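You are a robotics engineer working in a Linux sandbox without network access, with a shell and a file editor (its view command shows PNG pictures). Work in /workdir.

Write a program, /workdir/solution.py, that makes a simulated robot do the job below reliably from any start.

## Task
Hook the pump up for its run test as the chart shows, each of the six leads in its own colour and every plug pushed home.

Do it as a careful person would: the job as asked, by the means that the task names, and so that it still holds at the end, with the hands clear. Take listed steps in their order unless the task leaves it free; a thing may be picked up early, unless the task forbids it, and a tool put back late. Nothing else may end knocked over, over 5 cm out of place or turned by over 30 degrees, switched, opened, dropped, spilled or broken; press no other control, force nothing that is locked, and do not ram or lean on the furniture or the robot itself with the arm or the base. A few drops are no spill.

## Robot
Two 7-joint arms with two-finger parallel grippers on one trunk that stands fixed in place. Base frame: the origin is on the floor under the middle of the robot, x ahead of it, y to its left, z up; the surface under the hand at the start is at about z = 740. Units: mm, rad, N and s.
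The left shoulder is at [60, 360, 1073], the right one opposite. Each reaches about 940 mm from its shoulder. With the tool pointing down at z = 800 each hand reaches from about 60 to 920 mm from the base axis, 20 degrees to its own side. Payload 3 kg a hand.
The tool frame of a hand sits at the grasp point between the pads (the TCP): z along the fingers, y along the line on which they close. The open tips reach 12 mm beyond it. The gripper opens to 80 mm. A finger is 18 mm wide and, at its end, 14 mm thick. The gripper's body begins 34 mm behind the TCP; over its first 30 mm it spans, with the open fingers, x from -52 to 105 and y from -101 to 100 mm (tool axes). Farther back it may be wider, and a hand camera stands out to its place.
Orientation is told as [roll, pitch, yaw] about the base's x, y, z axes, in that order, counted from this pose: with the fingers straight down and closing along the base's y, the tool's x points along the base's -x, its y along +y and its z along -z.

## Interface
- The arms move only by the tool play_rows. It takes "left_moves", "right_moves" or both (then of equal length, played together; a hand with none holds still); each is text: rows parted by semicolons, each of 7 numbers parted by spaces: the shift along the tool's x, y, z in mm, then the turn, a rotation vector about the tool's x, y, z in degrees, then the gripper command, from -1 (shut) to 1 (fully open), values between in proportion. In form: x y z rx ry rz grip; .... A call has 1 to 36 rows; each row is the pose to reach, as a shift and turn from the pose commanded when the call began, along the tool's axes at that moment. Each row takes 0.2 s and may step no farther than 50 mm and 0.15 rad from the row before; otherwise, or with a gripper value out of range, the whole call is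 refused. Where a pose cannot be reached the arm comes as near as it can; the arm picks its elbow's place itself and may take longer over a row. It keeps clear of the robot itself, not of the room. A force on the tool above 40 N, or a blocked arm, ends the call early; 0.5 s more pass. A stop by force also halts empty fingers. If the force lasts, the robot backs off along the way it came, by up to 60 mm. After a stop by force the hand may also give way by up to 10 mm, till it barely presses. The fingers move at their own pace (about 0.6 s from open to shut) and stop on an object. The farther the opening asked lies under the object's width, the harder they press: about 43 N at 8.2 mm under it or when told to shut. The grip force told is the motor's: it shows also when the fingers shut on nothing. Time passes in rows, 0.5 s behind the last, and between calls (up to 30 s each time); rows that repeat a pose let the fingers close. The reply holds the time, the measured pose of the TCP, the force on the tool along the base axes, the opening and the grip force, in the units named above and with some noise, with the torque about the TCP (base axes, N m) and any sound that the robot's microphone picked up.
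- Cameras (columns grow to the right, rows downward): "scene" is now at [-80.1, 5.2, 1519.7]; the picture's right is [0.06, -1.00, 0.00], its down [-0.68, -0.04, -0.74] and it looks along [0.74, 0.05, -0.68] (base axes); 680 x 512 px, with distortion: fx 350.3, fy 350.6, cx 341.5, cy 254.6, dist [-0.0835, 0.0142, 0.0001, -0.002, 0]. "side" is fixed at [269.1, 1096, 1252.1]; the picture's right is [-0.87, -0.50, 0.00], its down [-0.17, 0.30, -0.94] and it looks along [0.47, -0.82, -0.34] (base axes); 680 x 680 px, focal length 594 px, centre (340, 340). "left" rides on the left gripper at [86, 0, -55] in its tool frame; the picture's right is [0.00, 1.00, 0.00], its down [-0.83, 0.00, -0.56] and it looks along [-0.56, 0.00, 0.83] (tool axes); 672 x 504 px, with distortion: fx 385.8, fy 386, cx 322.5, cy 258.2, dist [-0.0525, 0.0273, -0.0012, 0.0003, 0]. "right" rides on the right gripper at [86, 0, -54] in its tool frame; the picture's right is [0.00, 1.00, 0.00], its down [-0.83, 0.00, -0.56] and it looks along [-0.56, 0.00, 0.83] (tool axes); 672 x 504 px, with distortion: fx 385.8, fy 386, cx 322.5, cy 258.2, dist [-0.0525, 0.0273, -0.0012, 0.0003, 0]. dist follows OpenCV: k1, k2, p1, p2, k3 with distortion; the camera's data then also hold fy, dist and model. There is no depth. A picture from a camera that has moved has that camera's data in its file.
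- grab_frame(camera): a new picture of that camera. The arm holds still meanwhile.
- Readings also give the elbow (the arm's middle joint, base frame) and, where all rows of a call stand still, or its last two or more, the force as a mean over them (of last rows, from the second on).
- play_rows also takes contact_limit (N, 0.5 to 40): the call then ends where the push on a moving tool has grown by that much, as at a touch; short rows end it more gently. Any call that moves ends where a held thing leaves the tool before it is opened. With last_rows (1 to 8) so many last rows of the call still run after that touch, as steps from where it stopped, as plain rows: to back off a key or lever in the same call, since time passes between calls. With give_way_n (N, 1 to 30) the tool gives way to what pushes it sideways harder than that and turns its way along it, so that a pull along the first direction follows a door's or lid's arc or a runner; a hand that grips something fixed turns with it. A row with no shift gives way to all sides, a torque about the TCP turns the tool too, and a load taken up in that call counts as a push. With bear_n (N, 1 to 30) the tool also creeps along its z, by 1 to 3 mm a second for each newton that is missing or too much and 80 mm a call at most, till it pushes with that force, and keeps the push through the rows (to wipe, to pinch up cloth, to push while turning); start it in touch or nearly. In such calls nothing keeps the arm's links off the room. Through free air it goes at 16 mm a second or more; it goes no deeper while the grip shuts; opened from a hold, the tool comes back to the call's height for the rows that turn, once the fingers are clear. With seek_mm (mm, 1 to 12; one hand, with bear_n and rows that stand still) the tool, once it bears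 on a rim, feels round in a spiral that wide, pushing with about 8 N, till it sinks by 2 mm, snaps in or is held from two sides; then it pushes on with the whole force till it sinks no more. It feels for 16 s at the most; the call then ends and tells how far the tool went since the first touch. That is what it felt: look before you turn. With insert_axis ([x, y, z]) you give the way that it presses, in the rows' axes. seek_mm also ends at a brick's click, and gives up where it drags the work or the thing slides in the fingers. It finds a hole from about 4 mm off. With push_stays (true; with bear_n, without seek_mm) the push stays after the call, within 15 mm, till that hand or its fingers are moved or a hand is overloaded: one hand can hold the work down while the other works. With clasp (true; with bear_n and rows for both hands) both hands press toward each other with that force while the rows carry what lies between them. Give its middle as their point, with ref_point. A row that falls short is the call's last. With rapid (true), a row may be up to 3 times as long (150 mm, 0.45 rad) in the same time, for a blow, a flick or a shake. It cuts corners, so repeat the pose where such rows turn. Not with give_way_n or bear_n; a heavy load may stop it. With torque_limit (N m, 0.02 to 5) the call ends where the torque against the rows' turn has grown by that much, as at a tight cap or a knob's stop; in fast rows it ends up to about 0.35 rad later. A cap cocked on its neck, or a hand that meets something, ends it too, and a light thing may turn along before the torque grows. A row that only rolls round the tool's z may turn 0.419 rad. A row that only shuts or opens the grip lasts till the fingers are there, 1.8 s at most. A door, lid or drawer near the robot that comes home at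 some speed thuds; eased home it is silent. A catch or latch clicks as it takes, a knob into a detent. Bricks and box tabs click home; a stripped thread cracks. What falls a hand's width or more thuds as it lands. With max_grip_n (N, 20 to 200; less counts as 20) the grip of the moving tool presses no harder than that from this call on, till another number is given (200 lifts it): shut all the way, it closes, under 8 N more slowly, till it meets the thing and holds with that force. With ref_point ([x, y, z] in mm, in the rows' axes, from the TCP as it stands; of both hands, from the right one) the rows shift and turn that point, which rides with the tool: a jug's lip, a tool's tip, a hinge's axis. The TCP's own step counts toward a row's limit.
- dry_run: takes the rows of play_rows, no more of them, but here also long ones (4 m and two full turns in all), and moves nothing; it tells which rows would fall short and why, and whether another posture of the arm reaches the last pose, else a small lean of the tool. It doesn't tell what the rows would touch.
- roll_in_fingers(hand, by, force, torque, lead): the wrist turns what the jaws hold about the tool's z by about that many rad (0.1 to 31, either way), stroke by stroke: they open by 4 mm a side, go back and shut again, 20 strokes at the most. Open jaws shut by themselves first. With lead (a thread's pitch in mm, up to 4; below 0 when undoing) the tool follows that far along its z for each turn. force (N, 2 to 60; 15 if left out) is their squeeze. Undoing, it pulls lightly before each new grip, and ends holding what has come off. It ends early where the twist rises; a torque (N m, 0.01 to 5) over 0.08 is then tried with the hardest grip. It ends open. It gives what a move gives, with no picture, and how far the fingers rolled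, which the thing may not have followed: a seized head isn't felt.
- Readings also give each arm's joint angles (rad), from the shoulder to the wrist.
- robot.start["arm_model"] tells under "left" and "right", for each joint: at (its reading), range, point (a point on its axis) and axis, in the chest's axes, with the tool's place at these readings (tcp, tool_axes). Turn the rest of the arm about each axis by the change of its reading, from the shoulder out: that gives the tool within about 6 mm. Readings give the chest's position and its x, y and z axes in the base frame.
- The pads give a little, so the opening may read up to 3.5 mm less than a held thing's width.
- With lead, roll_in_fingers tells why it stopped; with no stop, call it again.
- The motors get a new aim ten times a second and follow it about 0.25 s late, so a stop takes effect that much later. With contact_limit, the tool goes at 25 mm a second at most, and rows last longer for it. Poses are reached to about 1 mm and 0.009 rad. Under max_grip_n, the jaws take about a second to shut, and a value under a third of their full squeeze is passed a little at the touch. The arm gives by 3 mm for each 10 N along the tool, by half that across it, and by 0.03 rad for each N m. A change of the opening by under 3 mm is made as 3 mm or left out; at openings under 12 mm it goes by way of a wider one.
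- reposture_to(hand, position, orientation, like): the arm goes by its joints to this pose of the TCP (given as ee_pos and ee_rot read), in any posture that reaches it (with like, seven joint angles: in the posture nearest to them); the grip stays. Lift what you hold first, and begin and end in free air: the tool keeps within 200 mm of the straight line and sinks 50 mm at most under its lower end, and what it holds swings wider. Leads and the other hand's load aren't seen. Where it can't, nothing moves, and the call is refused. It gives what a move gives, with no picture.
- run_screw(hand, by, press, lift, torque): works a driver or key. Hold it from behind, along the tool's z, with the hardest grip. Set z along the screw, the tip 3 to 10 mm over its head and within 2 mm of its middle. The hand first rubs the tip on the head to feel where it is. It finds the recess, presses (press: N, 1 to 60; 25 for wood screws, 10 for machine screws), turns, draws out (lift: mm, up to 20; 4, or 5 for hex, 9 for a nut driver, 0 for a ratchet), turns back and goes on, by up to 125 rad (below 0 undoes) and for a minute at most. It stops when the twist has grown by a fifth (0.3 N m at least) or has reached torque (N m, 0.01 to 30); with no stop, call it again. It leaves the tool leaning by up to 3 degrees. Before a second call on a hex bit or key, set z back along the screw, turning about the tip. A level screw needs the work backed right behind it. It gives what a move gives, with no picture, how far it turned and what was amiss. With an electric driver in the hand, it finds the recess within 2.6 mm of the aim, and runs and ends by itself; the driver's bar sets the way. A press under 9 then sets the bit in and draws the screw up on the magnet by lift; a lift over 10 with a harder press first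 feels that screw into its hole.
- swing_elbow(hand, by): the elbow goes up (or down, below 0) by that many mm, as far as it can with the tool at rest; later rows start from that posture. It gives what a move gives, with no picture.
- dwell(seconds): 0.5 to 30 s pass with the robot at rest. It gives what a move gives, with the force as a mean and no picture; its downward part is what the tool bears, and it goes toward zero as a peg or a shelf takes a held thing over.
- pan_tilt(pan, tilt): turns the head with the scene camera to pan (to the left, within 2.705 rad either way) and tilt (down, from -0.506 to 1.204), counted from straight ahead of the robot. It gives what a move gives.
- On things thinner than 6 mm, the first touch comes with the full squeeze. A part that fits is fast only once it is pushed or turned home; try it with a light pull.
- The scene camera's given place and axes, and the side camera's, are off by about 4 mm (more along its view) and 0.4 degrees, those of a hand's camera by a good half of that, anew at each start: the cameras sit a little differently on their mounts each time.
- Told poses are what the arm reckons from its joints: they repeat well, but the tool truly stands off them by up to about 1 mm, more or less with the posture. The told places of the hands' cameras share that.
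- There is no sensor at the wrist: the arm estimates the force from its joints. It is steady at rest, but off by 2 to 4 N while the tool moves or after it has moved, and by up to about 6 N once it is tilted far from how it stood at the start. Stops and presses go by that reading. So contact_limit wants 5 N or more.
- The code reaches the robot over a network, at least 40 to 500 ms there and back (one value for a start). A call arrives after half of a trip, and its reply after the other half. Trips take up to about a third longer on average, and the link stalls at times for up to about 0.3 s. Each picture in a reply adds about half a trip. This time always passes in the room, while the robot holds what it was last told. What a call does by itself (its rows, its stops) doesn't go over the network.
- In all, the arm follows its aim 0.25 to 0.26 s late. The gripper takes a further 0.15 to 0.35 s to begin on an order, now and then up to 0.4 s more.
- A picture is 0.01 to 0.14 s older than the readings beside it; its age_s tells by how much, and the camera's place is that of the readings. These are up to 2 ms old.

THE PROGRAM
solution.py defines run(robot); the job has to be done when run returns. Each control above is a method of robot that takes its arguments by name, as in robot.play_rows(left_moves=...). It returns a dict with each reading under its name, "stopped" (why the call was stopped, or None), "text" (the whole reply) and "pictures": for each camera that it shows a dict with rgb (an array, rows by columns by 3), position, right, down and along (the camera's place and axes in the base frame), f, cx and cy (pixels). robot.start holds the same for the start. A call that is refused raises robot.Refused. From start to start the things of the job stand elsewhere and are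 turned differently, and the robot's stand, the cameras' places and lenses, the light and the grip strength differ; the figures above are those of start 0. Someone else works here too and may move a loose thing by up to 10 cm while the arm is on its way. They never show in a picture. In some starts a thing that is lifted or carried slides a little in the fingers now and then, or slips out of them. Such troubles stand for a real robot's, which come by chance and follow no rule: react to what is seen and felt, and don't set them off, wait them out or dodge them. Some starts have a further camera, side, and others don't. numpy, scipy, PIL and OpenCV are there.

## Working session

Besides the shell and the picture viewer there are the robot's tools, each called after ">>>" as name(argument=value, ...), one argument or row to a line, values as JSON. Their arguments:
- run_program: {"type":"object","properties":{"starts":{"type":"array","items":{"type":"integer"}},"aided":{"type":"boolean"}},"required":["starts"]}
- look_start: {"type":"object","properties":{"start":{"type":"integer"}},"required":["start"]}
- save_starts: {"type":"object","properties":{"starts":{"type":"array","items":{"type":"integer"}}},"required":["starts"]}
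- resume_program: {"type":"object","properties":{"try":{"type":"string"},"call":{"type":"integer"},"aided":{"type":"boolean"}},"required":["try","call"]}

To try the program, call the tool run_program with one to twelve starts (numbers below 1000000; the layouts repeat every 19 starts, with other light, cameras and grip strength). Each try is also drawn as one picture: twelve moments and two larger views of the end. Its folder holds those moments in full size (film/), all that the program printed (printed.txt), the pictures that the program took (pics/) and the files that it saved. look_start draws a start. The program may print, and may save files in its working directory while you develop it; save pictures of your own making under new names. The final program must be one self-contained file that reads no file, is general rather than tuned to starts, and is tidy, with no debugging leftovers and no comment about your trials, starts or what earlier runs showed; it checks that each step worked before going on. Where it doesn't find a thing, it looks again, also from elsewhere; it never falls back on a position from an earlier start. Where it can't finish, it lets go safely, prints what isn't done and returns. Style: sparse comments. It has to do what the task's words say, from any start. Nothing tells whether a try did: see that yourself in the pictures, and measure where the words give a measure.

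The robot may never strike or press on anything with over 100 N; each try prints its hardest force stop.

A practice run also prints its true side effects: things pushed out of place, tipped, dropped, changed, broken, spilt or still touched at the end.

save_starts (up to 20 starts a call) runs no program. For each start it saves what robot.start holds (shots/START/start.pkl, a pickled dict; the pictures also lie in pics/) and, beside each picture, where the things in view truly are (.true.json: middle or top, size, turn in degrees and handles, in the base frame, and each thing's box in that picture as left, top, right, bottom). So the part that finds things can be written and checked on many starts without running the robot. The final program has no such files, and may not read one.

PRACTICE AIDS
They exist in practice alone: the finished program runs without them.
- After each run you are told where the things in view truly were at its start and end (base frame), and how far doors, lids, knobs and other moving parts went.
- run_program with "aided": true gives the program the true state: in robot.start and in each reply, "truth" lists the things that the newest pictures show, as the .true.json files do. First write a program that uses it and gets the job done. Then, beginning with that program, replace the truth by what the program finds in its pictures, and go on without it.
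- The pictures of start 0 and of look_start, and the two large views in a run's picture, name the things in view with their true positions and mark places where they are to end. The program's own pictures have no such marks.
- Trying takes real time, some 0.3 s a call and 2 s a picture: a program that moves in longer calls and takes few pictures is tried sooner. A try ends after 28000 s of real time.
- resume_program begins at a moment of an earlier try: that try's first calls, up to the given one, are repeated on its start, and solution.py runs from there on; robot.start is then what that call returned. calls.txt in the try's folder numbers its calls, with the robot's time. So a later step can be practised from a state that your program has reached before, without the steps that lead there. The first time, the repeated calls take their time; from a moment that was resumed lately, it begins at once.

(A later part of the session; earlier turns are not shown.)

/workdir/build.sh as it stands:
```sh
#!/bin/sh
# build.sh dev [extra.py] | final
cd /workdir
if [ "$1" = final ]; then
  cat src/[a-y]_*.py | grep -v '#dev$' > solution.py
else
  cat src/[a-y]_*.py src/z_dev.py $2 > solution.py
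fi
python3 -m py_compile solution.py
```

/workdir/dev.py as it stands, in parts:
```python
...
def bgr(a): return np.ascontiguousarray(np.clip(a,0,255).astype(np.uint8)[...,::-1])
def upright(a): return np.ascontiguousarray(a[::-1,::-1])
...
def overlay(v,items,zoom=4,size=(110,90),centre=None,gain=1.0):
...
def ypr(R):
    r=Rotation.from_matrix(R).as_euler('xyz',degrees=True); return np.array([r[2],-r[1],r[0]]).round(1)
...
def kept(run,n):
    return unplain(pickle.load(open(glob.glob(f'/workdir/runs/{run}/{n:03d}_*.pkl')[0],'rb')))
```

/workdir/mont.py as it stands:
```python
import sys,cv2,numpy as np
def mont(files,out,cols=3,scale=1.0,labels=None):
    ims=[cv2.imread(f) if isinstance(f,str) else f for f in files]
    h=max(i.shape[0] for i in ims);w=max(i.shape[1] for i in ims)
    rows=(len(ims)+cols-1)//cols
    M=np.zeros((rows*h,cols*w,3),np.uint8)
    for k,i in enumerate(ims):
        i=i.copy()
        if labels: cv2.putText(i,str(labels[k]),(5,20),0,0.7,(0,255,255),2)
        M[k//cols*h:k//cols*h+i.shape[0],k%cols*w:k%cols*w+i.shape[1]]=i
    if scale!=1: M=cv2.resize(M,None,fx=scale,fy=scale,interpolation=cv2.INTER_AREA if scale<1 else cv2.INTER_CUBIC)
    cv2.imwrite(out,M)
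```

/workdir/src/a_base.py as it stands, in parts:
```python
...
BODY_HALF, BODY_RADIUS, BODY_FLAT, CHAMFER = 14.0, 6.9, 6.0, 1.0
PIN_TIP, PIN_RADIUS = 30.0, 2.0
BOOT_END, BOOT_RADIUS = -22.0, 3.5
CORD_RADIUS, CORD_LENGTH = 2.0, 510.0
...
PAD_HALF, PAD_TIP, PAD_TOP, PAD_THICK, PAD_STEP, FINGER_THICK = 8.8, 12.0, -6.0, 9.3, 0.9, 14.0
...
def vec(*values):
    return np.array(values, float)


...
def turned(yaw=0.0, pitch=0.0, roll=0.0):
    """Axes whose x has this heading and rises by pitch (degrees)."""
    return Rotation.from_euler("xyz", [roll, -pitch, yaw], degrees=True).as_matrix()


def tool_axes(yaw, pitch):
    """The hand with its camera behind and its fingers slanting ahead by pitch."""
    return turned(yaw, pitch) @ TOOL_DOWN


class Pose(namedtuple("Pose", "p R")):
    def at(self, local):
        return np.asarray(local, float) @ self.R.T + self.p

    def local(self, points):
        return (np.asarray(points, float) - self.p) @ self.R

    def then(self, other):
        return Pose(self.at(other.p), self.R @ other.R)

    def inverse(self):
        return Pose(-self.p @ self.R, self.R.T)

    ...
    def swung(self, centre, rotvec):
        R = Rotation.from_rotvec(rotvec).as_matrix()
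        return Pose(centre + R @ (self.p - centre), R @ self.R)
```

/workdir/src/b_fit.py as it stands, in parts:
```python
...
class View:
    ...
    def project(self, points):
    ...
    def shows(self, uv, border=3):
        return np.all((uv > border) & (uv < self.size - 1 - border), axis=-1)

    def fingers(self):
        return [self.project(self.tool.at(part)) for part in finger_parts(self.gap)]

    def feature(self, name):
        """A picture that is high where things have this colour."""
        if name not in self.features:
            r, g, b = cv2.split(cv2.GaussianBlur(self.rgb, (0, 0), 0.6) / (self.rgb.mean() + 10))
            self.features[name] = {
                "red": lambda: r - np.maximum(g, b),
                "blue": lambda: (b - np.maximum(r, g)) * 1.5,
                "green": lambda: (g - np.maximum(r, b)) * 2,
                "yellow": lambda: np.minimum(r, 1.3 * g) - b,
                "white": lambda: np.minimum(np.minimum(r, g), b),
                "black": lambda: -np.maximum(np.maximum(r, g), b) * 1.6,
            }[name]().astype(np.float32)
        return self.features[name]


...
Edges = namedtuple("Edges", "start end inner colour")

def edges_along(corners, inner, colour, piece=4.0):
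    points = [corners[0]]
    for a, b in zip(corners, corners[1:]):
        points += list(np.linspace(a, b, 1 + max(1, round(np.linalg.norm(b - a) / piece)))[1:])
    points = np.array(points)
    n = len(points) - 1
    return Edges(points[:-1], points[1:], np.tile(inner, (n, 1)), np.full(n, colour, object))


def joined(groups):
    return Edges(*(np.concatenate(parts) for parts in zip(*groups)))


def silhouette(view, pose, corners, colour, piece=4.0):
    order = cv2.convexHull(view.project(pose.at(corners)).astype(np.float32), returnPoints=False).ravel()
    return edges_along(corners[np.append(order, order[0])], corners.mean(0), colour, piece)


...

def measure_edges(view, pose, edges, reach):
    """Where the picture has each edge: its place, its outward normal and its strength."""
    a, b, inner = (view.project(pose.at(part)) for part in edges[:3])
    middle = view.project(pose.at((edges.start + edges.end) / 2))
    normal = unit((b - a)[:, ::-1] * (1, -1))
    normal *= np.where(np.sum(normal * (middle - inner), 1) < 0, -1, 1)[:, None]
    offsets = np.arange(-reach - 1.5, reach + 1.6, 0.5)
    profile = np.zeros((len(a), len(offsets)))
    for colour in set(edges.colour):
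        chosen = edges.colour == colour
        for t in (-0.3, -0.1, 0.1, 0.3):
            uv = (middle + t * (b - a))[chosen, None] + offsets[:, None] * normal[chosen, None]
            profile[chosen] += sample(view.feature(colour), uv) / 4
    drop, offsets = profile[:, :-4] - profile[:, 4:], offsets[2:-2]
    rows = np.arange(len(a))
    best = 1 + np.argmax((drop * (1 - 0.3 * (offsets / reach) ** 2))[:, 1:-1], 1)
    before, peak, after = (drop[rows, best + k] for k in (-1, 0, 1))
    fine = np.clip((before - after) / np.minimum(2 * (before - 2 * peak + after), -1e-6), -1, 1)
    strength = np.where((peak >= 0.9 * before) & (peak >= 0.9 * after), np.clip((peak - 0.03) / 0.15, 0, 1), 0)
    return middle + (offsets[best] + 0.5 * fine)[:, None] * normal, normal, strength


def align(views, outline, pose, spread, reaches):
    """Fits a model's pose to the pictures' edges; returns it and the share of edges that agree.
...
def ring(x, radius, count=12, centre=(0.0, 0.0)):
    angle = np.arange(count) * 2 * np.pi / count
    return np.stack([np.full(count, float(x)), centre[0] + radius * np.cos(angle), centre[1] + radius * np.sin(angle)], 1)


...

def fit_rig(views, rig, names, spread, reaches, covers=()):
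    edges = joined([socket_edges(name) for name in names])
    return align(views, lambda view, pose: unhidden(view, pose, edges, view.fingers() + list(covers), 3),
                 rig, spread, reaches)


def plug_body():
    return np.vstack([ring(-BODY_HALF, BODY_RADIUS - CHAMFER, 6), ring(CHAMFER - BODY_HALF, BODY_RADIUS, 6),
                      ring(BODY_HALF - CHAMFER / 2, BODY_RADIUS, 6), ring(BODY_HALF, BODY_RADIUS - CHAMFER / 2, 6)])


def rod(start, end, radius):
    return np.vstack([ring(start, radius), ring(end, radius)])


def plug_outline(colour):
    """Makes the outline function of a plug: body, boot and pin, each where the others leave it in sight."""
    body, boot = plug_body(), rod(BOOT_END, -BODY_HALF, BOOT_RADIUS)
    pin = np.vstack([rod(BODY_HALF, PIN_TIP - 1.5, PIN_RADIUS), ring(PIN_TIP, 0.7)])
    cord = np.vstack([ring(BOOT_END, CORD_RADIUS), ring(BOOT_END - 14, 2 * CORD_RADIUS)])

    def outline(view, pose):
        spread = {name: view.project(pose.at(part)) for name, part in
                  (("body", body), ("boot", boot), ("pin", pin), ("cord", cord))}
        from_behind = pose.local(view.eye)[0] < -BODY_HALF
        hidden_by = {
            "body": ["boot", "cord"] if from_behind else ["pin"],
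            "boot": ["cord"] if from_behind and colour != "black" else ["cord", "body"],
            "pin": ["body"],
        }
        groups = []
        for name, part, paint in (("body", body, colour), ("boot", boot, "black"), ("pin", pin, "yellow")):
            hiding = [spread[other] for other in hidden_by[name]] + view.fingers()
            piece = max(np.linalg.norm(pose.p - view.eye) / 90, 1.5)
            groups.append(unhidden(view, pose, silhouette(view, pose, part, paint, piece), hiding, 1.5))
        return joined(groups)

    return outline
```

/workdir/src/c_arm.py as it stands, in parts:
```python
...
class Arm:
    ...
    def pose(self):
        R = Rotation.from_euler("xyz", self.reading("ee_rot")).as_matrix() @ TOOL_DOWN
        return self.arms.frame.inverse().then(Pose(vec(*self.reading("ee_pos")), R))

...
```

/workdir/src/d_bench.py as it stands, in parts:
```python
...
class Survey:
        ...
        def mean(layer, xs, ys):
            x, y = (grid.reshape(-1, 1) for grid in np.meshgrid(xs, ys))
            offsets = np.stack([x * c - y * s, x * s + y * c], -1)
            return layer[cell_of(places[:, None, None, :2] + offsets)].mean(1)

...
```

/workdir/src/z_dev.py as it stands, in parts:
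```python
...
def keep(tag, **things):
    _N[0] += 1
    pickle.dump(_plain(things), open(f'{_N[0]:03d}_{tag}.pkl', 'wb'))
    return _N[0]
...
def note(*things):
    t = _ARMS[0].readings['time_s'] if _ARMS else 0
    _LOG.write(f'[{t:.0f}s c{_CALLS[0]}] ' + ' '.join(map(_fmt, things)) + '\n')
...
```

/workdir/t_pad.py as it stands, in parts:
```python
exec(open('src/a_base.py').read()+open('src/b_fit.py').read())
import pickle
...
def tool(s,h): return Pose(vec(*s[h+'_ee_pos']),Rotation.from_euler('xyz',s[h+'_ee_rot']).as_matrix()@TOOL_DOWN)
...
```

>>> run_program(
  starts=[0,11],
  aided=true,
)

```text
start 0: the program ran to its end; ended at 216 s after 113 calls; force stops 0; side effects: none; picture: runs/008_start0/film.png
truly, at the start (base frame, mm): red test lead middle [734.0, -70.0, 744.0]; red test plug middle [754.0, 209.0, 746.0], turned -1.0 degrees; red test plug middle [714.0, -348.0, 746.0], turned 175.0 degrees; blue test lead middle [750.0, 48.0, 743.0]; blue test plug middle [731.0, 326.0, 746.0], turned 2.0 degrees; blue test plug middle [771.0, -230.0, 746.0], turned -177.0 degrees; green test lead middle [619.0, 114.0, 743.0]; green test plug middle [620.0, 394.0, 746.0], turned 0.0 degrees; green test plug middle [619.0, -165.0, 746.0], turned 180.0 degrees; yellow test lead middle [588.0, -33.0, 743.0]; yellow test plug middle [572.0, 246.0, 746.0], turned 3.0 degrees; yellow test plug middle [604.0, -312.0, 746.0], turned -177.0 degrees; white test lead middle [712.0, 120.0, 743.0]; white test plug middle [749.0, 397.0, 746.0], turned -7.0 degrees; white test plug middle [674.0, -156.0, 746.0], turned 172.0 degrees; black test lead middle [677.0, 24.0, 744.0]
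truly, at the end (base frame, mm): red test lead middle [734.0, -70.0, 744.0]; red test plug middle [754.0, 209.0, 746.0], turned -1.0 degrees; red test plug middle [714.0, -348.0, 746.0], turned 175.0 degrees; blue test lead middle [750.0, 48.0, 743.0]; blue test plug middle [731.0, 326.0, 746.0], turned 2.0 degrees; blue test plug middle [771.0, -230.0, 746.0], turned -177.0 degrees; green test lead middle [661.0, -60.0, 751.0]; green test plug middle [772.0, 114.0, 782.0], turned -91.0 degrees; green test plug middle [753.0, -295.0, 746.0], turned -134.0 degrees; yellow test lead middle [657.0, 104.0, 757.0]; yellow test plug middle [774.0, 266.0, 782.0], turned -90.0 degrees; yellow test plug middle [774.0, 19.0, 782.0], turned -90.0 degrees; white test lead middle [712.0, 120.0, 743.0]; white test plug middle [749.0, 397.0, 746.0], turned -7.0 degrees; white test plug middle [674.0, -156.0, 746.0], turned 172.0 degrees; black test lead middle [677.0, 24.0, 744.0]

start 11: the program crashed; ended at 144 s after 84 calls; force stops 0; side effects: none; picture: runs/008_start11/film.png
truly, at the start (base frame, mm): red test lead middle [736.0, -68.0, 743.0]; red test plug middle [730.0, 211.0, 746.0], turned 1.0 degrees; red test plug middle [743.0, -348.0, 746.0], turned -179.0 degrees; blue test lead middle [748.0, 137.0, 743.0]; blue test plug middle [741.0, 417.0, 746.0], turned 1.0 degrees; blue test plug middle [755.0, -142.0, 746.0], turned -179.0 degrees; green test lead middle [608.0, 84.0, 743.0]; green test plug middle [602.0, 363.0, 746.0], turned 1.0 degrees; green test plug middle [614.0, -195.0, 746.0], turned -179.0 degrees; yellow test lead middle [579.0, -4.0, 743.0]; yellow test plug middle [580.0, 276.0, 746.0], turned 0.0 degrees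; yellow test plug middle [578.0, -283.0, 746.0], turned 180.0 degrees; white test lead middle [681.0, 48.0, 743.0]; white test plug middle [699.0, 327.0, 746.0], turned -4.0 degrees; white test plug middle [663.0, -231.0, 746.0], turned 176.0 degrees; black test lead middle [725.0, -184.0, 744.0]
truly, at the end (base frame, mm): red test lead middle [736.0, -68.0, 743.0]; red test plug middle [730.0, 211.0, 746.0], turned 1.0 degrees; red test plug middle [743.0, -348.0, 746.0], turned -179.0 degrees; blue test lead middle [748.0, 137.0, 743.0]; blue test plug middle [741.0, 417.0, 746.0], turned 1.0 degrees; blue test plug middle [755.0, -142.0, 746.0], turned -179.0 degrees; green test lead middle [670.0, -66.0, 757.0]; green test plug middle [770.0, 115.0, 783.0], turned -92.0 degrees; green test plug middle [775.0, -266.0, 782.0], turned -90.0 degrees; yellow test lead middle [642.0, 54.0, 751.0]; yellow test plug middle [774.0, 266.0, 782.0], turned -89.0 degrees; yellow test plug middle [585.0, -217.0, 746.0], turned 174.0 degrees; white test lead middle [681.0, 48.0, 743.0]; white test plug middle [699.0, 327.0, 746.0], turned -4.0 degrees; white test plug middle [663.0, -231.0, 746.0], turned 176.0 degrees; black test lead middle [725.0, -184.0, 744.0]
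Traceback (most recent call last):
  File "solution.py", line 710, in run
    a.move(a.pose,opening=20); a.go(a.aim.moved((-20,0,25))); v=a.look(); note('after',keep('after',view=v),truth_near(arms,colour,mouth))
                               ~~~~^^^^^^^^^^^^^^^^^^^^^^^^^
  File "solution.py", line 421, in go
    raise Setback(stopped)
<run_path>.Setback: the left hand fell short
```

```bash
cd /workdir; cat runs/008_start0/log.txt runs/008_start11/log.txt
```

```text
[0s c0] rig [785.1, 1.1, 739.7][0.2, 0.0, -0.0]
[6s c2] block left 20 [-33.2, 169.6, 52.6] True [1.1, 1.0, -0.3]
[14s c5] block left 30 [-22.4, 171.5, 51.5] True [0.5, 1.3, -0.7]
[26s c9] block right 20 [-25.8, -171.7, 53.2] True [0.6, -0.2, 2.7]
[36s c12] block right 30 [-14.5, -170.0, 51.1] True [-0.4, 0.5, 0.9]
[42s c17] green survey [-166.4, -161.1, 6.0][-90.5, 0.0, -0.0]
[48s c19] close 2 [-167.1, -161.2, 7.1][-90.3, -0.1, 0.6] 1.00 [-167.1, -165.7, 7.1] TRUTH [-166.7, -165.5, 6.3] yaw 180.0 tilt 90 [740.0, 752.0]
[53s c21] touch [-0.0, -0.7, 0.6] True [-1.0, 1.1, 1.1]
[55s c22] gap 12.50
[55s c23] gripped 3 [0.0, -0.3, -0.2] [-2.4, -0.0, -0.4] 0.92
[58s c25] gap 12.50
[60s c26] gap 12.50
[62s c27] gap 12.50
[67s c28] gap 10.70
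[67s c29] held 4 [-0.0, -0.2, -0.7] [-90.5, -208.8, 48.4][0.9, -3.6, -26.7] 0.96 [-86.0, -208.7, 48.2] TRUTH [-86.8, -209.8, 45.3] yaw -83.0 tilt 103 [770.0, 799.0]
[67s c29] mouth [0.0, -266.6, 42.8] 1.00
[70s c31] held2 5 [-40.4, -266.1, 43.4][1.5, 0.3, -27.6] 0.89 [-35.9, -266.0, 43.4] TRUTH [-36.1, -267.0, 40.3] yaw -81.0 tilt 107 [764.0, 796.0]
[72s c32] tip [-3.1, 0.4, 0.6] [-0.4, 0.4, 0.8] [-0.06, 0.04, 0.01]
[74s c33] push1 [0.1, 0.6, -0.1] True [-1.9, 1.3, 1.5] [-0.15, -0.08, 0.0] block [-20.1, -266.0, 118.6]
[78s c34] push2 [11.7, 0.1, -8.8] True [0.2, 0.3, 1.6] [-0.04, 0.06, 0.06] False block [-6.5, -266.7, 110.5]
[81s c37] after 6 TRUTH [-31.2, -294.0, 6.3] yaw -125.0 tilt 91 [737.0, 756.0]
[86s c41] green survey [-167.3, 224.2, 6.0][92.3, -0.0, 0.0]
[92s c43] close 8 [-168.2, 224.1, 7.0][92.3, -0.1, 0.1] 1.00 [-168.4, 228.6, 7.0] TRUTH [-167.2, 227.5, 6.3] yaw 2.0 tilt 90 [737.0, 755.0]
[96s c45] touch [-0.5, 0.5, -0.0] True [1.8, 0.6, 0.8]
[98s c46] gap 12.30
[98s c47] gripped 9 [0.7, 1.0, -0.8] [1.5, 1.6, -0.4] 0.87
[102s c49] gap 12.30
[104s c50] gap 12.30
[106s c51] gap 12.30
[110s c52] gap 12.30
[110s c53] held 10 [0.4, 0.5, -0.3] [-93.4, 170.8, 49.3][0.3, 0.3, 0.5] 1.00 [-88.9, 170.8, 49.3] TRUTH [-89.4, 171.2, 49.3] yaw -90.0 tilt 91 [779.0, 798.0]
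[110s c53] mouth [-0.0, 113.1, 42.2] 1.00
[113s c55] held2 11 [-40.3, 112.6, 42.2][-0.1, 0.5, 0.9] 1.00 [-35.8, 112.6, 42.2] TRUTH [-36.6, 113.0, 42.3] yaw -91.0 tilt 91 [772.0, 791.0]
[115s c56] tip [-2.9, 0.1, 0.2] [0.1, 1.5, 0.2] [-0.11, 0.14, -0.11]
[118s c57] push1 [8.7, 0.1, -0.3] False [-3.6, 1.4, 2.2] [-0.15, 0.19, -0.11] block [-3.4, 113.2, 116.1]
[121s c58] push2 [13.9, 0.1, -0.0] True [-0.1, 2.9, 2.1] [-0.22, 0.17, -0.1] False block [0.3, 112.9, 116.1]
[124s c61] after 12 TRUTH [-12.6, 112.9, 42.3] yaw -91.0 tilt 91 [772.0, 791.0]
[128s c65] yellow survey [-212.3, 242.1, 6.0][93.4, -0.0, 0.0]
[134s c67] close 14 [-213.2, 241.6, 7.3][93.2, -0.1, 0.2] 0.98 [-213.4, 246.0, 7.3] TRUTH [-212.2, 245.7, 6.3] yaw 3.0 tilt 90 [740.0, 752.0]
[139s c69] touch [0.1, -0.6, 0.2] True [1.9, 1.5, 1.3]
[141s c70] gap 12.20
[141s c71] gripped 15 [0.1, 0.8, -0.2] [-0.4, -0.1, -0.8] 0.82
[145s c73] gap 12.20
[147s c74] gap 12.20
[148s c75] gap 12.20
[153s c76] gap 12.20
[153s c77] held 16 [0.5, 0.2, -0.5] [-86.7, 208.9, 49.0][0.5, 1.0, -1.6] 0.98 [-82.2, 209.0, 49.1] TRUTH [-83.3, 209.2, 48.3] yaw -89.0 tilt 90 [782.0, 795.0]
[153s c77] mouth [0.0, 265.5, 42.3] 1.00
[156s c79] held2 17 [-40.2, 265.9, 43.0][-0.1, 0.2, -0.3] 1.00 [-35.7, 265.9, 43.0] TRUTH [-36.1, 266.0, 42.3] yaw -90.0 tilt 90 [776.0, 788.0]
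[157s c80] tip [-3.4, -0.1, -0.5] [0.9, 1.2, 0.2] [-0.13, 0.34, -0.06]
[160s c81] push1 [8.8, -0.5, -0.1] False [-1.4, 1.9, -0.1] [-0.18, 0.35, -0.1] block [-12.3, 264.7, 117.3]
[163s c82] push2 [16.1, -0.5, -0.5] False [-25.3, 2.0, 3.1] [-0.18, 0.23, -0.08] True block [-4.2, 264.6, 117.1]
[166s c85] after 18 TRUTH [-10.1, 264.9, 42.3] yaw -90.0 tilt 90 [776.0, 788.0]
[171s c89] yellow survey [-179.0, -212.5, 6.0][-89.3, -0.0, -0.0]
[177s c91] close 20 [-179.2, -212.0, 7.6][-89.2, -0.0, 0.1] 1.00 [-179.1, -216.5, 7.6] TRUTH [-178.9, -216.4, 6.3] yaw -179.0 tilt 90 [740.0, 752.0]
[181s c93] touch [0.1, 0.3, 0.3] True [0.9, 0.2, 0.4]
[183s c94] gap 12.30
[183s c95] gripped 21 [0.3, -0.5, -0.5] [-1.3, 0.1, -0.2] 1.00
[187s c97] gap 12.30
[189s c98] gap 12.30
[190s c99] gap 12.30
[195s c100] gap 12.30
[195s c101] held 22 [-0.5, -0.2, -1.0] [-91.4, -38.5, 48.3][-0.4, -0.0, -0.4] 1.00 [-86.9, -38.6, 48.3] TRUTH [-86.2, -38.8, 47.3] yaw -90.0 tilt 90 [781.0, 793.0]
[195s c101] mouth [0.0, 19.0, 43.0] 1.00
[198s c103] held2 23 [-40.8, 18.8, 43.4][0.0, 0.6, -0.4] 1.00 [-36.3, 18.8, 43.4] TRUTH [-36.0, 18.0, 42.3] yaw -90.0 tilt 90 [776.0, 788.0]
[200s c104] tip [-3.2, -0.2, -0.5] [-0.1, 0.2, 0.4] [0.02, 0.0, 0.01]
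[203s c105] push1 [8.1, -0.2, -0.0] False [-6.9, -1.5, 1.4] [-0.02, 0.07, -0.03] block [-0.1, 19.3, 114.5]
[206s c106] push2 [14.5, -0.3, -0.2] True [-4.8, -1.5, 0.6] [-0.05, 0.0, 0.0] True block [6.8, 19.6, 114.4]
[209s c109] after 24 TRUTH [-11.0, 17.9, 42.3] yaw -90.0 tilt 90 [776.0, 788.0]
[0s c0] rig [785.1, 1.0, 741.6][-0.2, 0.0, 0.0]
[6s c2] block left 20 [-34.1, 170.8, 52.4] True [0.1, -1.3, -0.8]
[13s c5] block left 30 [-23.5, 170.5, 51.7] True [0.0, 0.3, -1.2]
[25s c9] block right 20 [-20.3, -171.0, 52.7] True [-1.0, -0.8, 1.3]
[35s c12] block right 30 [-13.4, -171.6, 52.0] True [-0.5, -0.4, 0.6]
[39s c17] green survey [-169.6, -192.4, 6.0][-88.8, 0.0, 0.0]
[44s c19] close 2 [-169.7, -192.0, 5.1][-88.4, -0.3, 0.2] 1.00 [-169.5, -196.5, 5.1] TRUTH [-170.3, -196.7, 4.4] yaw -179.0 tilt 90 [740.0, 752.0]
[48s c21] touch [-0.2, 0.4, -1.3] True [-1.9, -0.8, 2.0]
[49s c22] gap 12.30
[49s c23] gripped 3 [0.1, 0.3, -0.6] [0.6, 0.3, -0.2] 1.00
[52s c25] gap 12.30
[54s c26] gap 12.30
[56s c27] gap 12.30
[59s c28] gap 12.30
[59s c29] held 4 [1.1, -0.5, -0.7] [-88.7, -210.4, 47.1][0.4, 2.5, 1.1] 0.65 [-84.2, -210.4, 47.3] TRUTH [-84.3, -210.4, 47.4] yaw -91.0 tilt 90 [783.0, 795.0]
[59s c29] mouth [-0.0, -266.5, 40.8] 1.00
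[62s c31] held2 5 [-40.2, -266.4, 40.5][0.0, 0.4, 0.5] 0.78 [-35.7, -266.4, 40.6] TRUTH [-36.0, -266.2, 40.4] yaw -91.0 tilt 87 [775.0, 790.0]
[63s c32] tip [-2.9, 0.1, -0.6] [-0.4, -0.9, -1.2] [0.04, -0.19, 0.06]
[66s c33] push1 [9.5, 0.2, 0.0] False [-2.7, 0.6, 0.1] [-0.17, -0.17, 0.08] block [-3.9, -266.3, 115.7]
[68s c34] push2 [16.8, -0.3, -1.9] False [-24.4, -1.8, 3.5] [0.0, -0.03, 0.11] True block [4.3, -266.5, 114.0]
[71s c37] after 6 TRUTH [-9.0, -267.0, 40.4] yaw -90.0 tilt 90 [776.0, 788.0]
[74s c41] green survey [-168.4, 220.4, 6.0][94.0, -0.0, -0.0]
[79s c43] close 8 [-169.8, 218.6, 5.2][93.7, -0.4, -0.0] 0.93 [-170.1, 223.1, 5.2] TRUTH [-170.0, 223.3, 4.4] yaw 4.0 tilt 90 [740.0, 752.0]
[84s c45] touch [-0.1, -0.3, -1.3] True [1.6, -1.3, -0.2]
[85s c46] gap 12.50
[85s c47] gripped 9 [0.1, 0.3, -1.7] [-2.0, 2.8, 1.8] 0.95
[88s c49] gap 12.50
[89s c50] gap 12.50
[91s c51] gap 12.50
[95s c52] gap 12.60
[95s c53] held 10 [0.4, 0.4, -0.9] [-92.2, 170.9, 47.0][2.0, 3.6, -1.5] 0.83 [-87.8, 171.1, 47.3] TRUTH [-87.8, 170.6, 47.4] yaw -90.0 tilt 90 [783.0, 795.0]
[95s c53] mouth [0.0, 113.3, 41.1] 1.00
[98s c55] held2 11 [-40.9, 112.5, 41.4][-0.1, 0.8, -0.6] 0.85 [-36.4, 112.5, 41.4] TRUTH [-35.6, 112.9, 41.4] yaw -92.0 tilt 87 [775.0, 790.0]
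[99s c56] tip [-3.4, -0.4, -0.0] [-0.1, 0.3, 0.5] [-0.16, -0.04, 0.14]
[102s c57] push1 [8.1, 0.7, 0.1] False [-7.2, 3.1, 1.6] [-0.22, -0.15, 0.14] block [-0.5, 113.5, 115.5]
[104s c58] push2 [9.7, 0.7, 0.4] True [-7.9, 2.7, 1.4] [-0.19, -0.19, 0.08] False block [-0.5, 113.3, 115.5]
[107s c61] after 12 TRUTH [-15.6, 113.9, 41.4] yaw -92.0 tilt 89 [776.0, 789.0]
[111s c65] yellow survey [-204.9, 270.2, 6.0][90.0, -0.0, 0.0]
[115s c67] close 14 [-206.1, 269.7, 4.4][89.9, -0.1, -0.1] 0.88 [-206.1, 274.2, 4.4] TRUTH [-206.2, 274.2, 4.4] yaw 0.0 tilt 90 [740.0, 752.0]
[120s c69] touch [0.4, 0.4, -1.2] True [-0.2, -1.0, -0.7]
[121s c70] gap 12.30
[121s c71] gripped 15 [0.1, -0.4, -0.2] [-2.3, 0.8, 0.2] 0.97
[124s c73] gap 12.30
[126s c74] gap 12.30
[128s c75] gap 12.30
[132s c76] gap 12.30
[132s c77] held 16 [0.4, -0.0, 0.3] [-88.6, 209.6, 48.3][-1.7, 0.7, 2.2] 0.96 [-84.1, 209.5, 48.4] TRUTH [-85.0, 209.7, 47.4] yaw -89.0 tilt 90 [783.0, 795.0]
[132s c77] mouth [-0.0, 265.9, 41.2] 1.00
[134s c79] held2 17 [-39.8, 265.4, 41.2][-0.6, 0.0, 4.8] 0.90 [-35.3, 265.4, 41.2] TRUTH [-36.2, 265.8, 40.4] yaw -88.0 tilt 90 [776.0, 788.0]
[135s c80] tip [-2.8, 0.1, 0.3] [0.5, 0.4, -0.5] [-0.32, -0.2, 0.11]
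[138s c81] push1 [8.3, -1.4, 0.0] False [-7.0, -2.4, -1.2] [-0.26, -0.08, 0.01] block [-12.9, 264.4, 117.2]
[140s c82] push2 [14.7, -0.7, -1.0] True [-28.8, -0.8, 1.8] [-0.14, -0.03, -0.12] True block [-5.4, 264.9, 116.4]
```

```bash
cd /workdir
cat > t2.py <<'EOF'
from dev import *
ims=[]
for run,n in (('008_start0',3),('008_start0',4),('008_start0',5),('008_start0',10),('008_start0',11),('008_start11',4),('008_start11',5),('008_start11',17)):
    d=kept(run,n); v=d['view']
    ims.append(overlay(v,[(d['pose'],plug_outline(d['colour']))],zoom=4,size=(90,100),centre=v.tool.p+(0,0,-9),gain=1.5))
mont(ims,'v/h.png',cols=4)
EOF
python3 t2.py
```

```text
(no output)
```

View /workdir/v/h.png

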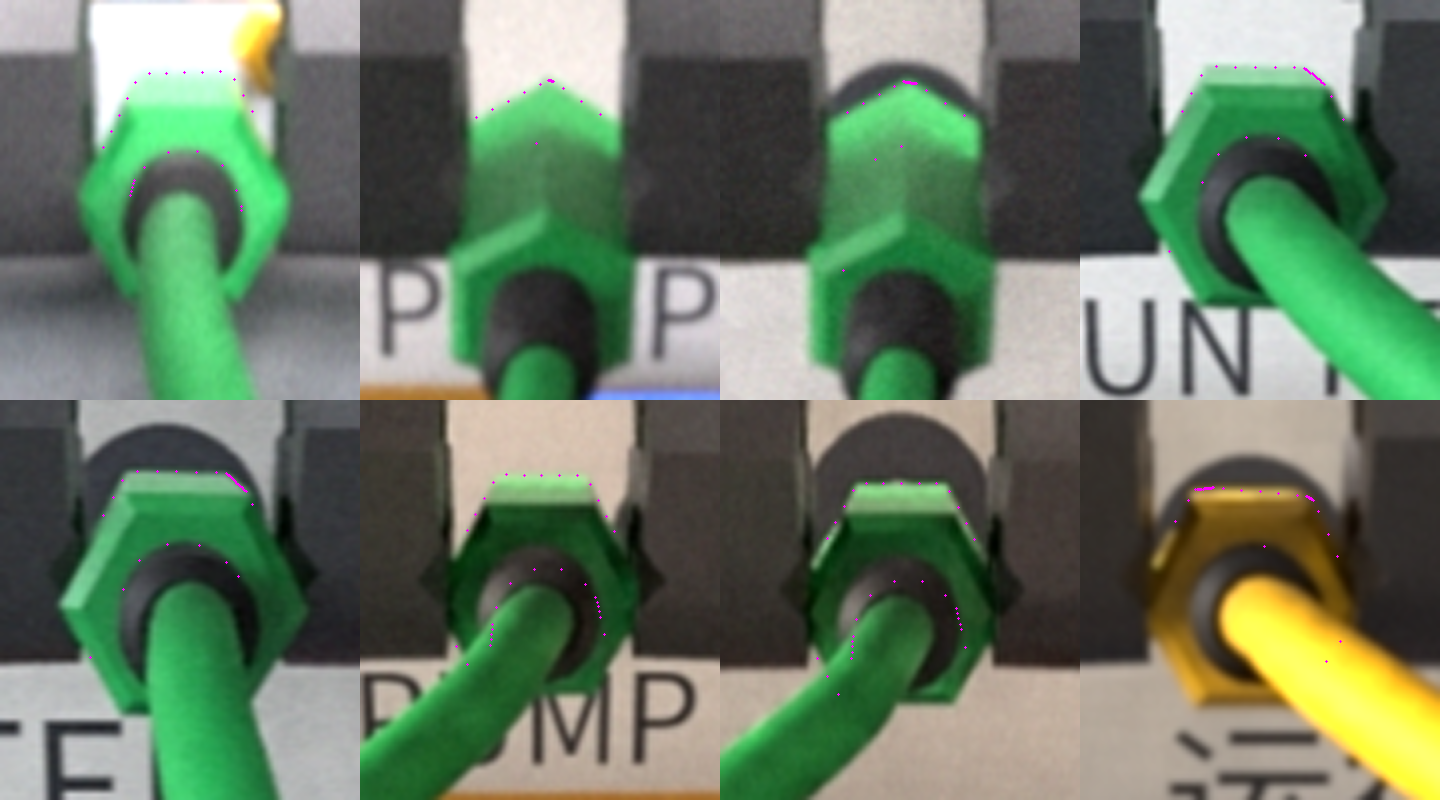

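```bash
cd /workdir; python3 - <<'EOF'
s=open('src/b_fit.py').read()
a=s.index("def silhouette("); b=s.index("def measure_edges(")
s=s[:a]+'''def silhouette(view, pose, corners, colour, piece):
    uv = view.project(pose.at(corners)).astype(np.float32)
    kept = cv2.approxPolyDP(cv2.convexHull(uv), 0.4, True)[:, 0]
    order = [np.abs(uv - point).sum(1).argmin() for point in (*kept, kept[0])]
    return edges_along(corners[order], corners.mean(0), colour, piece, view.project(pose.at(corners[order])))


def unhidden(view, pose, edges, covers=(), margin=1.5):
    """The edges that lie in the picture, clear of the fingers and of these convex picture regions."""
    points = pose.at((edges.start + edges.end) / 2)
    uv = view.project(points)

    def clear_of(regions):
        hulls = [cv2.convexHull(region.astype(np.float32)) for region in regions]
        return np.array([all(cv2.pointPolygonTest(h, p, True) < -margin for h in hulls) for p in uv.tolist()], bool)

    before_fingers = view.tool.local(points)[:, 0] > PAD_HALF - 2.5
    keep = view.shows(uv) & clear_of(covers) & (before_fingers | clear_of(view.fingers()))
    return Edges(*(part[keep] for part in edges))


'''+s[b:]
s=s.replace('''def edges_along(corners, inner, colour, piece=4.0):
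    points = [corners[0]]
    for a, b in zip(corners, corners[1:]):
        points += list(np.linspace(a, b, 1 + max(1, round(np.linalg.norm(b - a) / piece)))[1:])
''','''def edges_along(corners, inner, colour, piece=4.0, measured_on=None):
    lengths = np.linalg.norm(np.diff(corners if measured_on is None else measured_on, axis=0), axis=1)
    points = [corners[0]]
    for a, b, length in zip(corners, corners[1:], lengths):
        points += list(np.linspace(a, b, 1 + max(1, round(length / piece)))[1:])
''')
s=s.replace('''def fit_rig(views, rig, names, spread, reaches, covers=()):''','''def fit_rig(views, rig, names, spread, reaches):''')
s=s.replace('''unhidden(view, pose, edges, view.fingers() + list(covers), 3),
                 rig, spread, reaches)''','''unhidden(view, pose, edges, margin=3), rig, spread, reaches)''')
a=s.index("def plug_outline(")
s=s[:a]+'''def plug_outline(colour):
    """Makes the outline function of a plug: body, boot and pin, each where the others leave it in sight."""
    body, boot = plug_body(), rod(BOOT_END, -BODY_HALF, BOOT_RADIUS)
    pin = np.vstack([rod(BODY_HALF, PIN_TIP - 1.5, PIN_RADIUS), ring(PIN_TIP, 0.7)])
    cord = rod(BOOT_END - 4, BOOT_END, CORD_RADIUS)

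    def outline(view, pose):
        on_body, on_boot, on_pin, on_cord = (view.project(pose.at(part)) for part in (body, boot, pin, cord))
        from_behind = pose.local(view.eye)[0] < -BODY_HALF
        parts = (
            (body, colour, [on_boot, on_cord] if from_behind else [on_pin]),
            (boot, "black" if colour == "black" else "not " + colour,
             [on_cord] if from_behind and colour != "black" else [on_cord, on_body]),
            (pin, "yellow", [on_body]),
        )
        return joined([unhidden(view, pose, silhouette(view, pose, part, paint, 5.0), covers)
                       for part, paint, covers in parts])

    return outline


def best_fit(view, colour, guesses, spread, reaches):
    """The best of the plug fits that begin at these poses; the first is preferred."""
    fits = [align([view], plug_outline(colour), guess, spread, reaches) for guess in guesses]
    return max(fits, key=lambda fit: fit[1] + 0.04 * (fit is fits[0]))


'''
s=s.replace('''        if name not in self.features:
            r, g, b''','''        if name.startswith("not "):
            return 0.5 * self.feature("black") - 0.7 * self.feature(name[4:])
        if name not in self.features:
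            r, g, b''')
open('src/b_fit.py','w').write(s)
EOF
cat > t2.py <<'EOF'
from dev import *
import time
ims=[]
for run,n,tr in (('008_start0',4,13),('008_start0',5,17),('008_start0',10,1),('008_start0',11,1),('008_start0',16,0),('008_start0',17,0),('008_start0',22,0),('008_start0',23,0),('008_start11',4,0),('008_start11',5,-3),('008_start11',10,0),('008_start11',11,-3),('008_start11',16,0),('008_start11',17,0)):
    d=kept(run,n); v=d['view']; t=time.time()
    back={4:9,5:9,10:6,11:6,16:11,17:11,22:8,23:8}[n]; pitch={16:33,17:33,22:25,23:25}.get(n,30)
    H=Pose(np.zeros(3),tool_axes(0,pitch)).inverse().then(Pose(vec(back,0,-9.2),turned(0,0,30 if v.gap<11.3 else 0)))
    W=v.tool.then(H); piv=W.at((1-back,0,0))
    G=[W.swung(piv,-np.radians(a)*v.tool.R[:,1]) for a in (0,-7,7,14,21)]
    fits=[align([v],plug_outline(d['colour']),g,vec(1,.5,1.2,4,4,1.5),(7,4,2,2)) for g in G]
    q,sh=best_fit(v,d['colour'],G,vec(1,.5,1.2,4,4,1.5),(7,4,2,2))
    print(run,n,'truth',tr,ypr(q.R),W.local(q.p).round(1),round(sh,2),[(float(ypr(f[0].R)[1]),round(f[1],2)) for f in fits],round(time.time()-t,2))
    ims.append(overlay(v,[(q,plug_outline(d['colour']))],zoom=3,size=(76,100),centre=v.tool.p+(0,0,-10),gain=1.5))
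mont(ims,'v/h.png',cols=7)
d=kept('008_start0',25); a=cv2.imread('v/h.png'); b=np.hstack([upright(bgr(v.rgb)) for v in d['views']])
cv2.imwrite('v/h.png',np.vstack([a,cv2.resize(b,(a.shape[1],int(b.shape[0]*a.shape[1]/b.shape[1])))]))
EOF
python3 t2.py
```

```text
008_start0 4 truth 13 [ 1.7  5.5 26.3] [-0.3 -0.2 -1.1] 0.41 [(1.6, 0.31), (-7.8, 0.37), (5.5, 0.41), (19.2, 0.38), (24.7, 0.35)] 0.62
008_start0 5 truth 17 [ 0.3 -4.2 29.8] [ 0.2 -0.6 -0.6] 0.35 [(2.0, 0.26), (-4.2, 0.35), (7.8, 0.34), (17.3, 0.32), (26.6, 0.21)] 0.28
008_start0 10 truth 1 [ 0.1  0.3 -0.1] [-1.5  0.   1.2] 0.79 [(0.3, 0.79), (0.2, 0.79), (0.3, 0.79), (7.6, 0.32), (13.8, 0.35)] 0.36
008_start0 11 truth 1 [-0.1  0.4 -0.3] [-2.1  0.   0.9] 0.83 [(0.4, 0.83), (0.4, 0.81), (0.4, 0.81), (0.6, 0.81), (15.8, 0.36)] 0.3
008_start0 16 truth 0 [-0.   1.   0.2] [1.4 0.3 1.1] 0.73 [(1.0, 0.73), (-1.3, 0.72), (1.3, 0.77), (1.6, 0.59), (20.2, 0.2)] 0.24
008_start0 17 truth 0 [-0.9 -0.1  1.7] [ 0.5 -0.   1. ] 0.77 [(-0.1, 0.77), (-1.6, 0.73), (0.8, 0.78), (0.1, 0.76), (19.0, 0.2)] 0.25
008_start0 22 truth 0 [-0.4 -0.  -0.2] [-0.3 -0.2  0.9] 0.91 [(-0.0, 0.91), (-9.8, 0.69), (0.0, 0.91), (0.0, 0.91), (11.0, 0.5)] 0.23
008_start0 23 truth 0 [0.1 0.6 0. ] [-0.4 -0.1  1.3] 0.89 [(0.6, 0.89), (-9.6, 0.62), (0.6, 0.89), (0.6, 0.86), (10.7, 0.47)] 0.23
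008_start11 4 truth 0 [-0.2 -0.2  0.6] [ 0.2 -0.1  0.6] 0.7 [(-0.2, 0.7), (-4.8, 0.54), (-0.1, 0.7), (-0.1, 0.71), (15.5, 0.28)] 0.24
008_start11 5 truth -3 [-0.7 -2.7  0.6] [ 0.2 -0.1  0.2] 0.7 [(-2.7, 0.7), (-2.7, 0.7), (-2.6, 0.7), (7.5, 0.55), (7.7, 0.47)] 0.23
008_start11 10 truth 0 [ 0.1  0.4 -0.3] [-0.4  0.7  0.7] 0.8 [(0.4, 0.8), (0.3, 0.8), (0.3, 0.8), (0.3, 0.79), (23.8, 0.2)] 0.25
008_start11 11 truth -3 [-1.9 -2.8 -0.6] [0.  0.2 0.4] 0.79 [(-2.8, 0.79), (-6.6, 0.72), (-2.7, 0.79), (2.7, 0.61), (8.7, 0.45)] 0.24
008_start11 16 truth 0 [-0.2  0.7 -0.5] [0.4 0.4 0.3] 0.73 [(0.7, 0.67), (0.7, 0.73), (0.7, 0.69), (2.2, 0.61), (14.9, 0.44)] 0.25
008_start11 17 truth 0 [1.7 0.6 0. ] [-0.2  0.6  0.4] 0.75 [(0.6, 0.75), (0.5, 0.75), (0.6, 0.75), (0.6, 0.75), (13.6, 0.44)] 0.24
```

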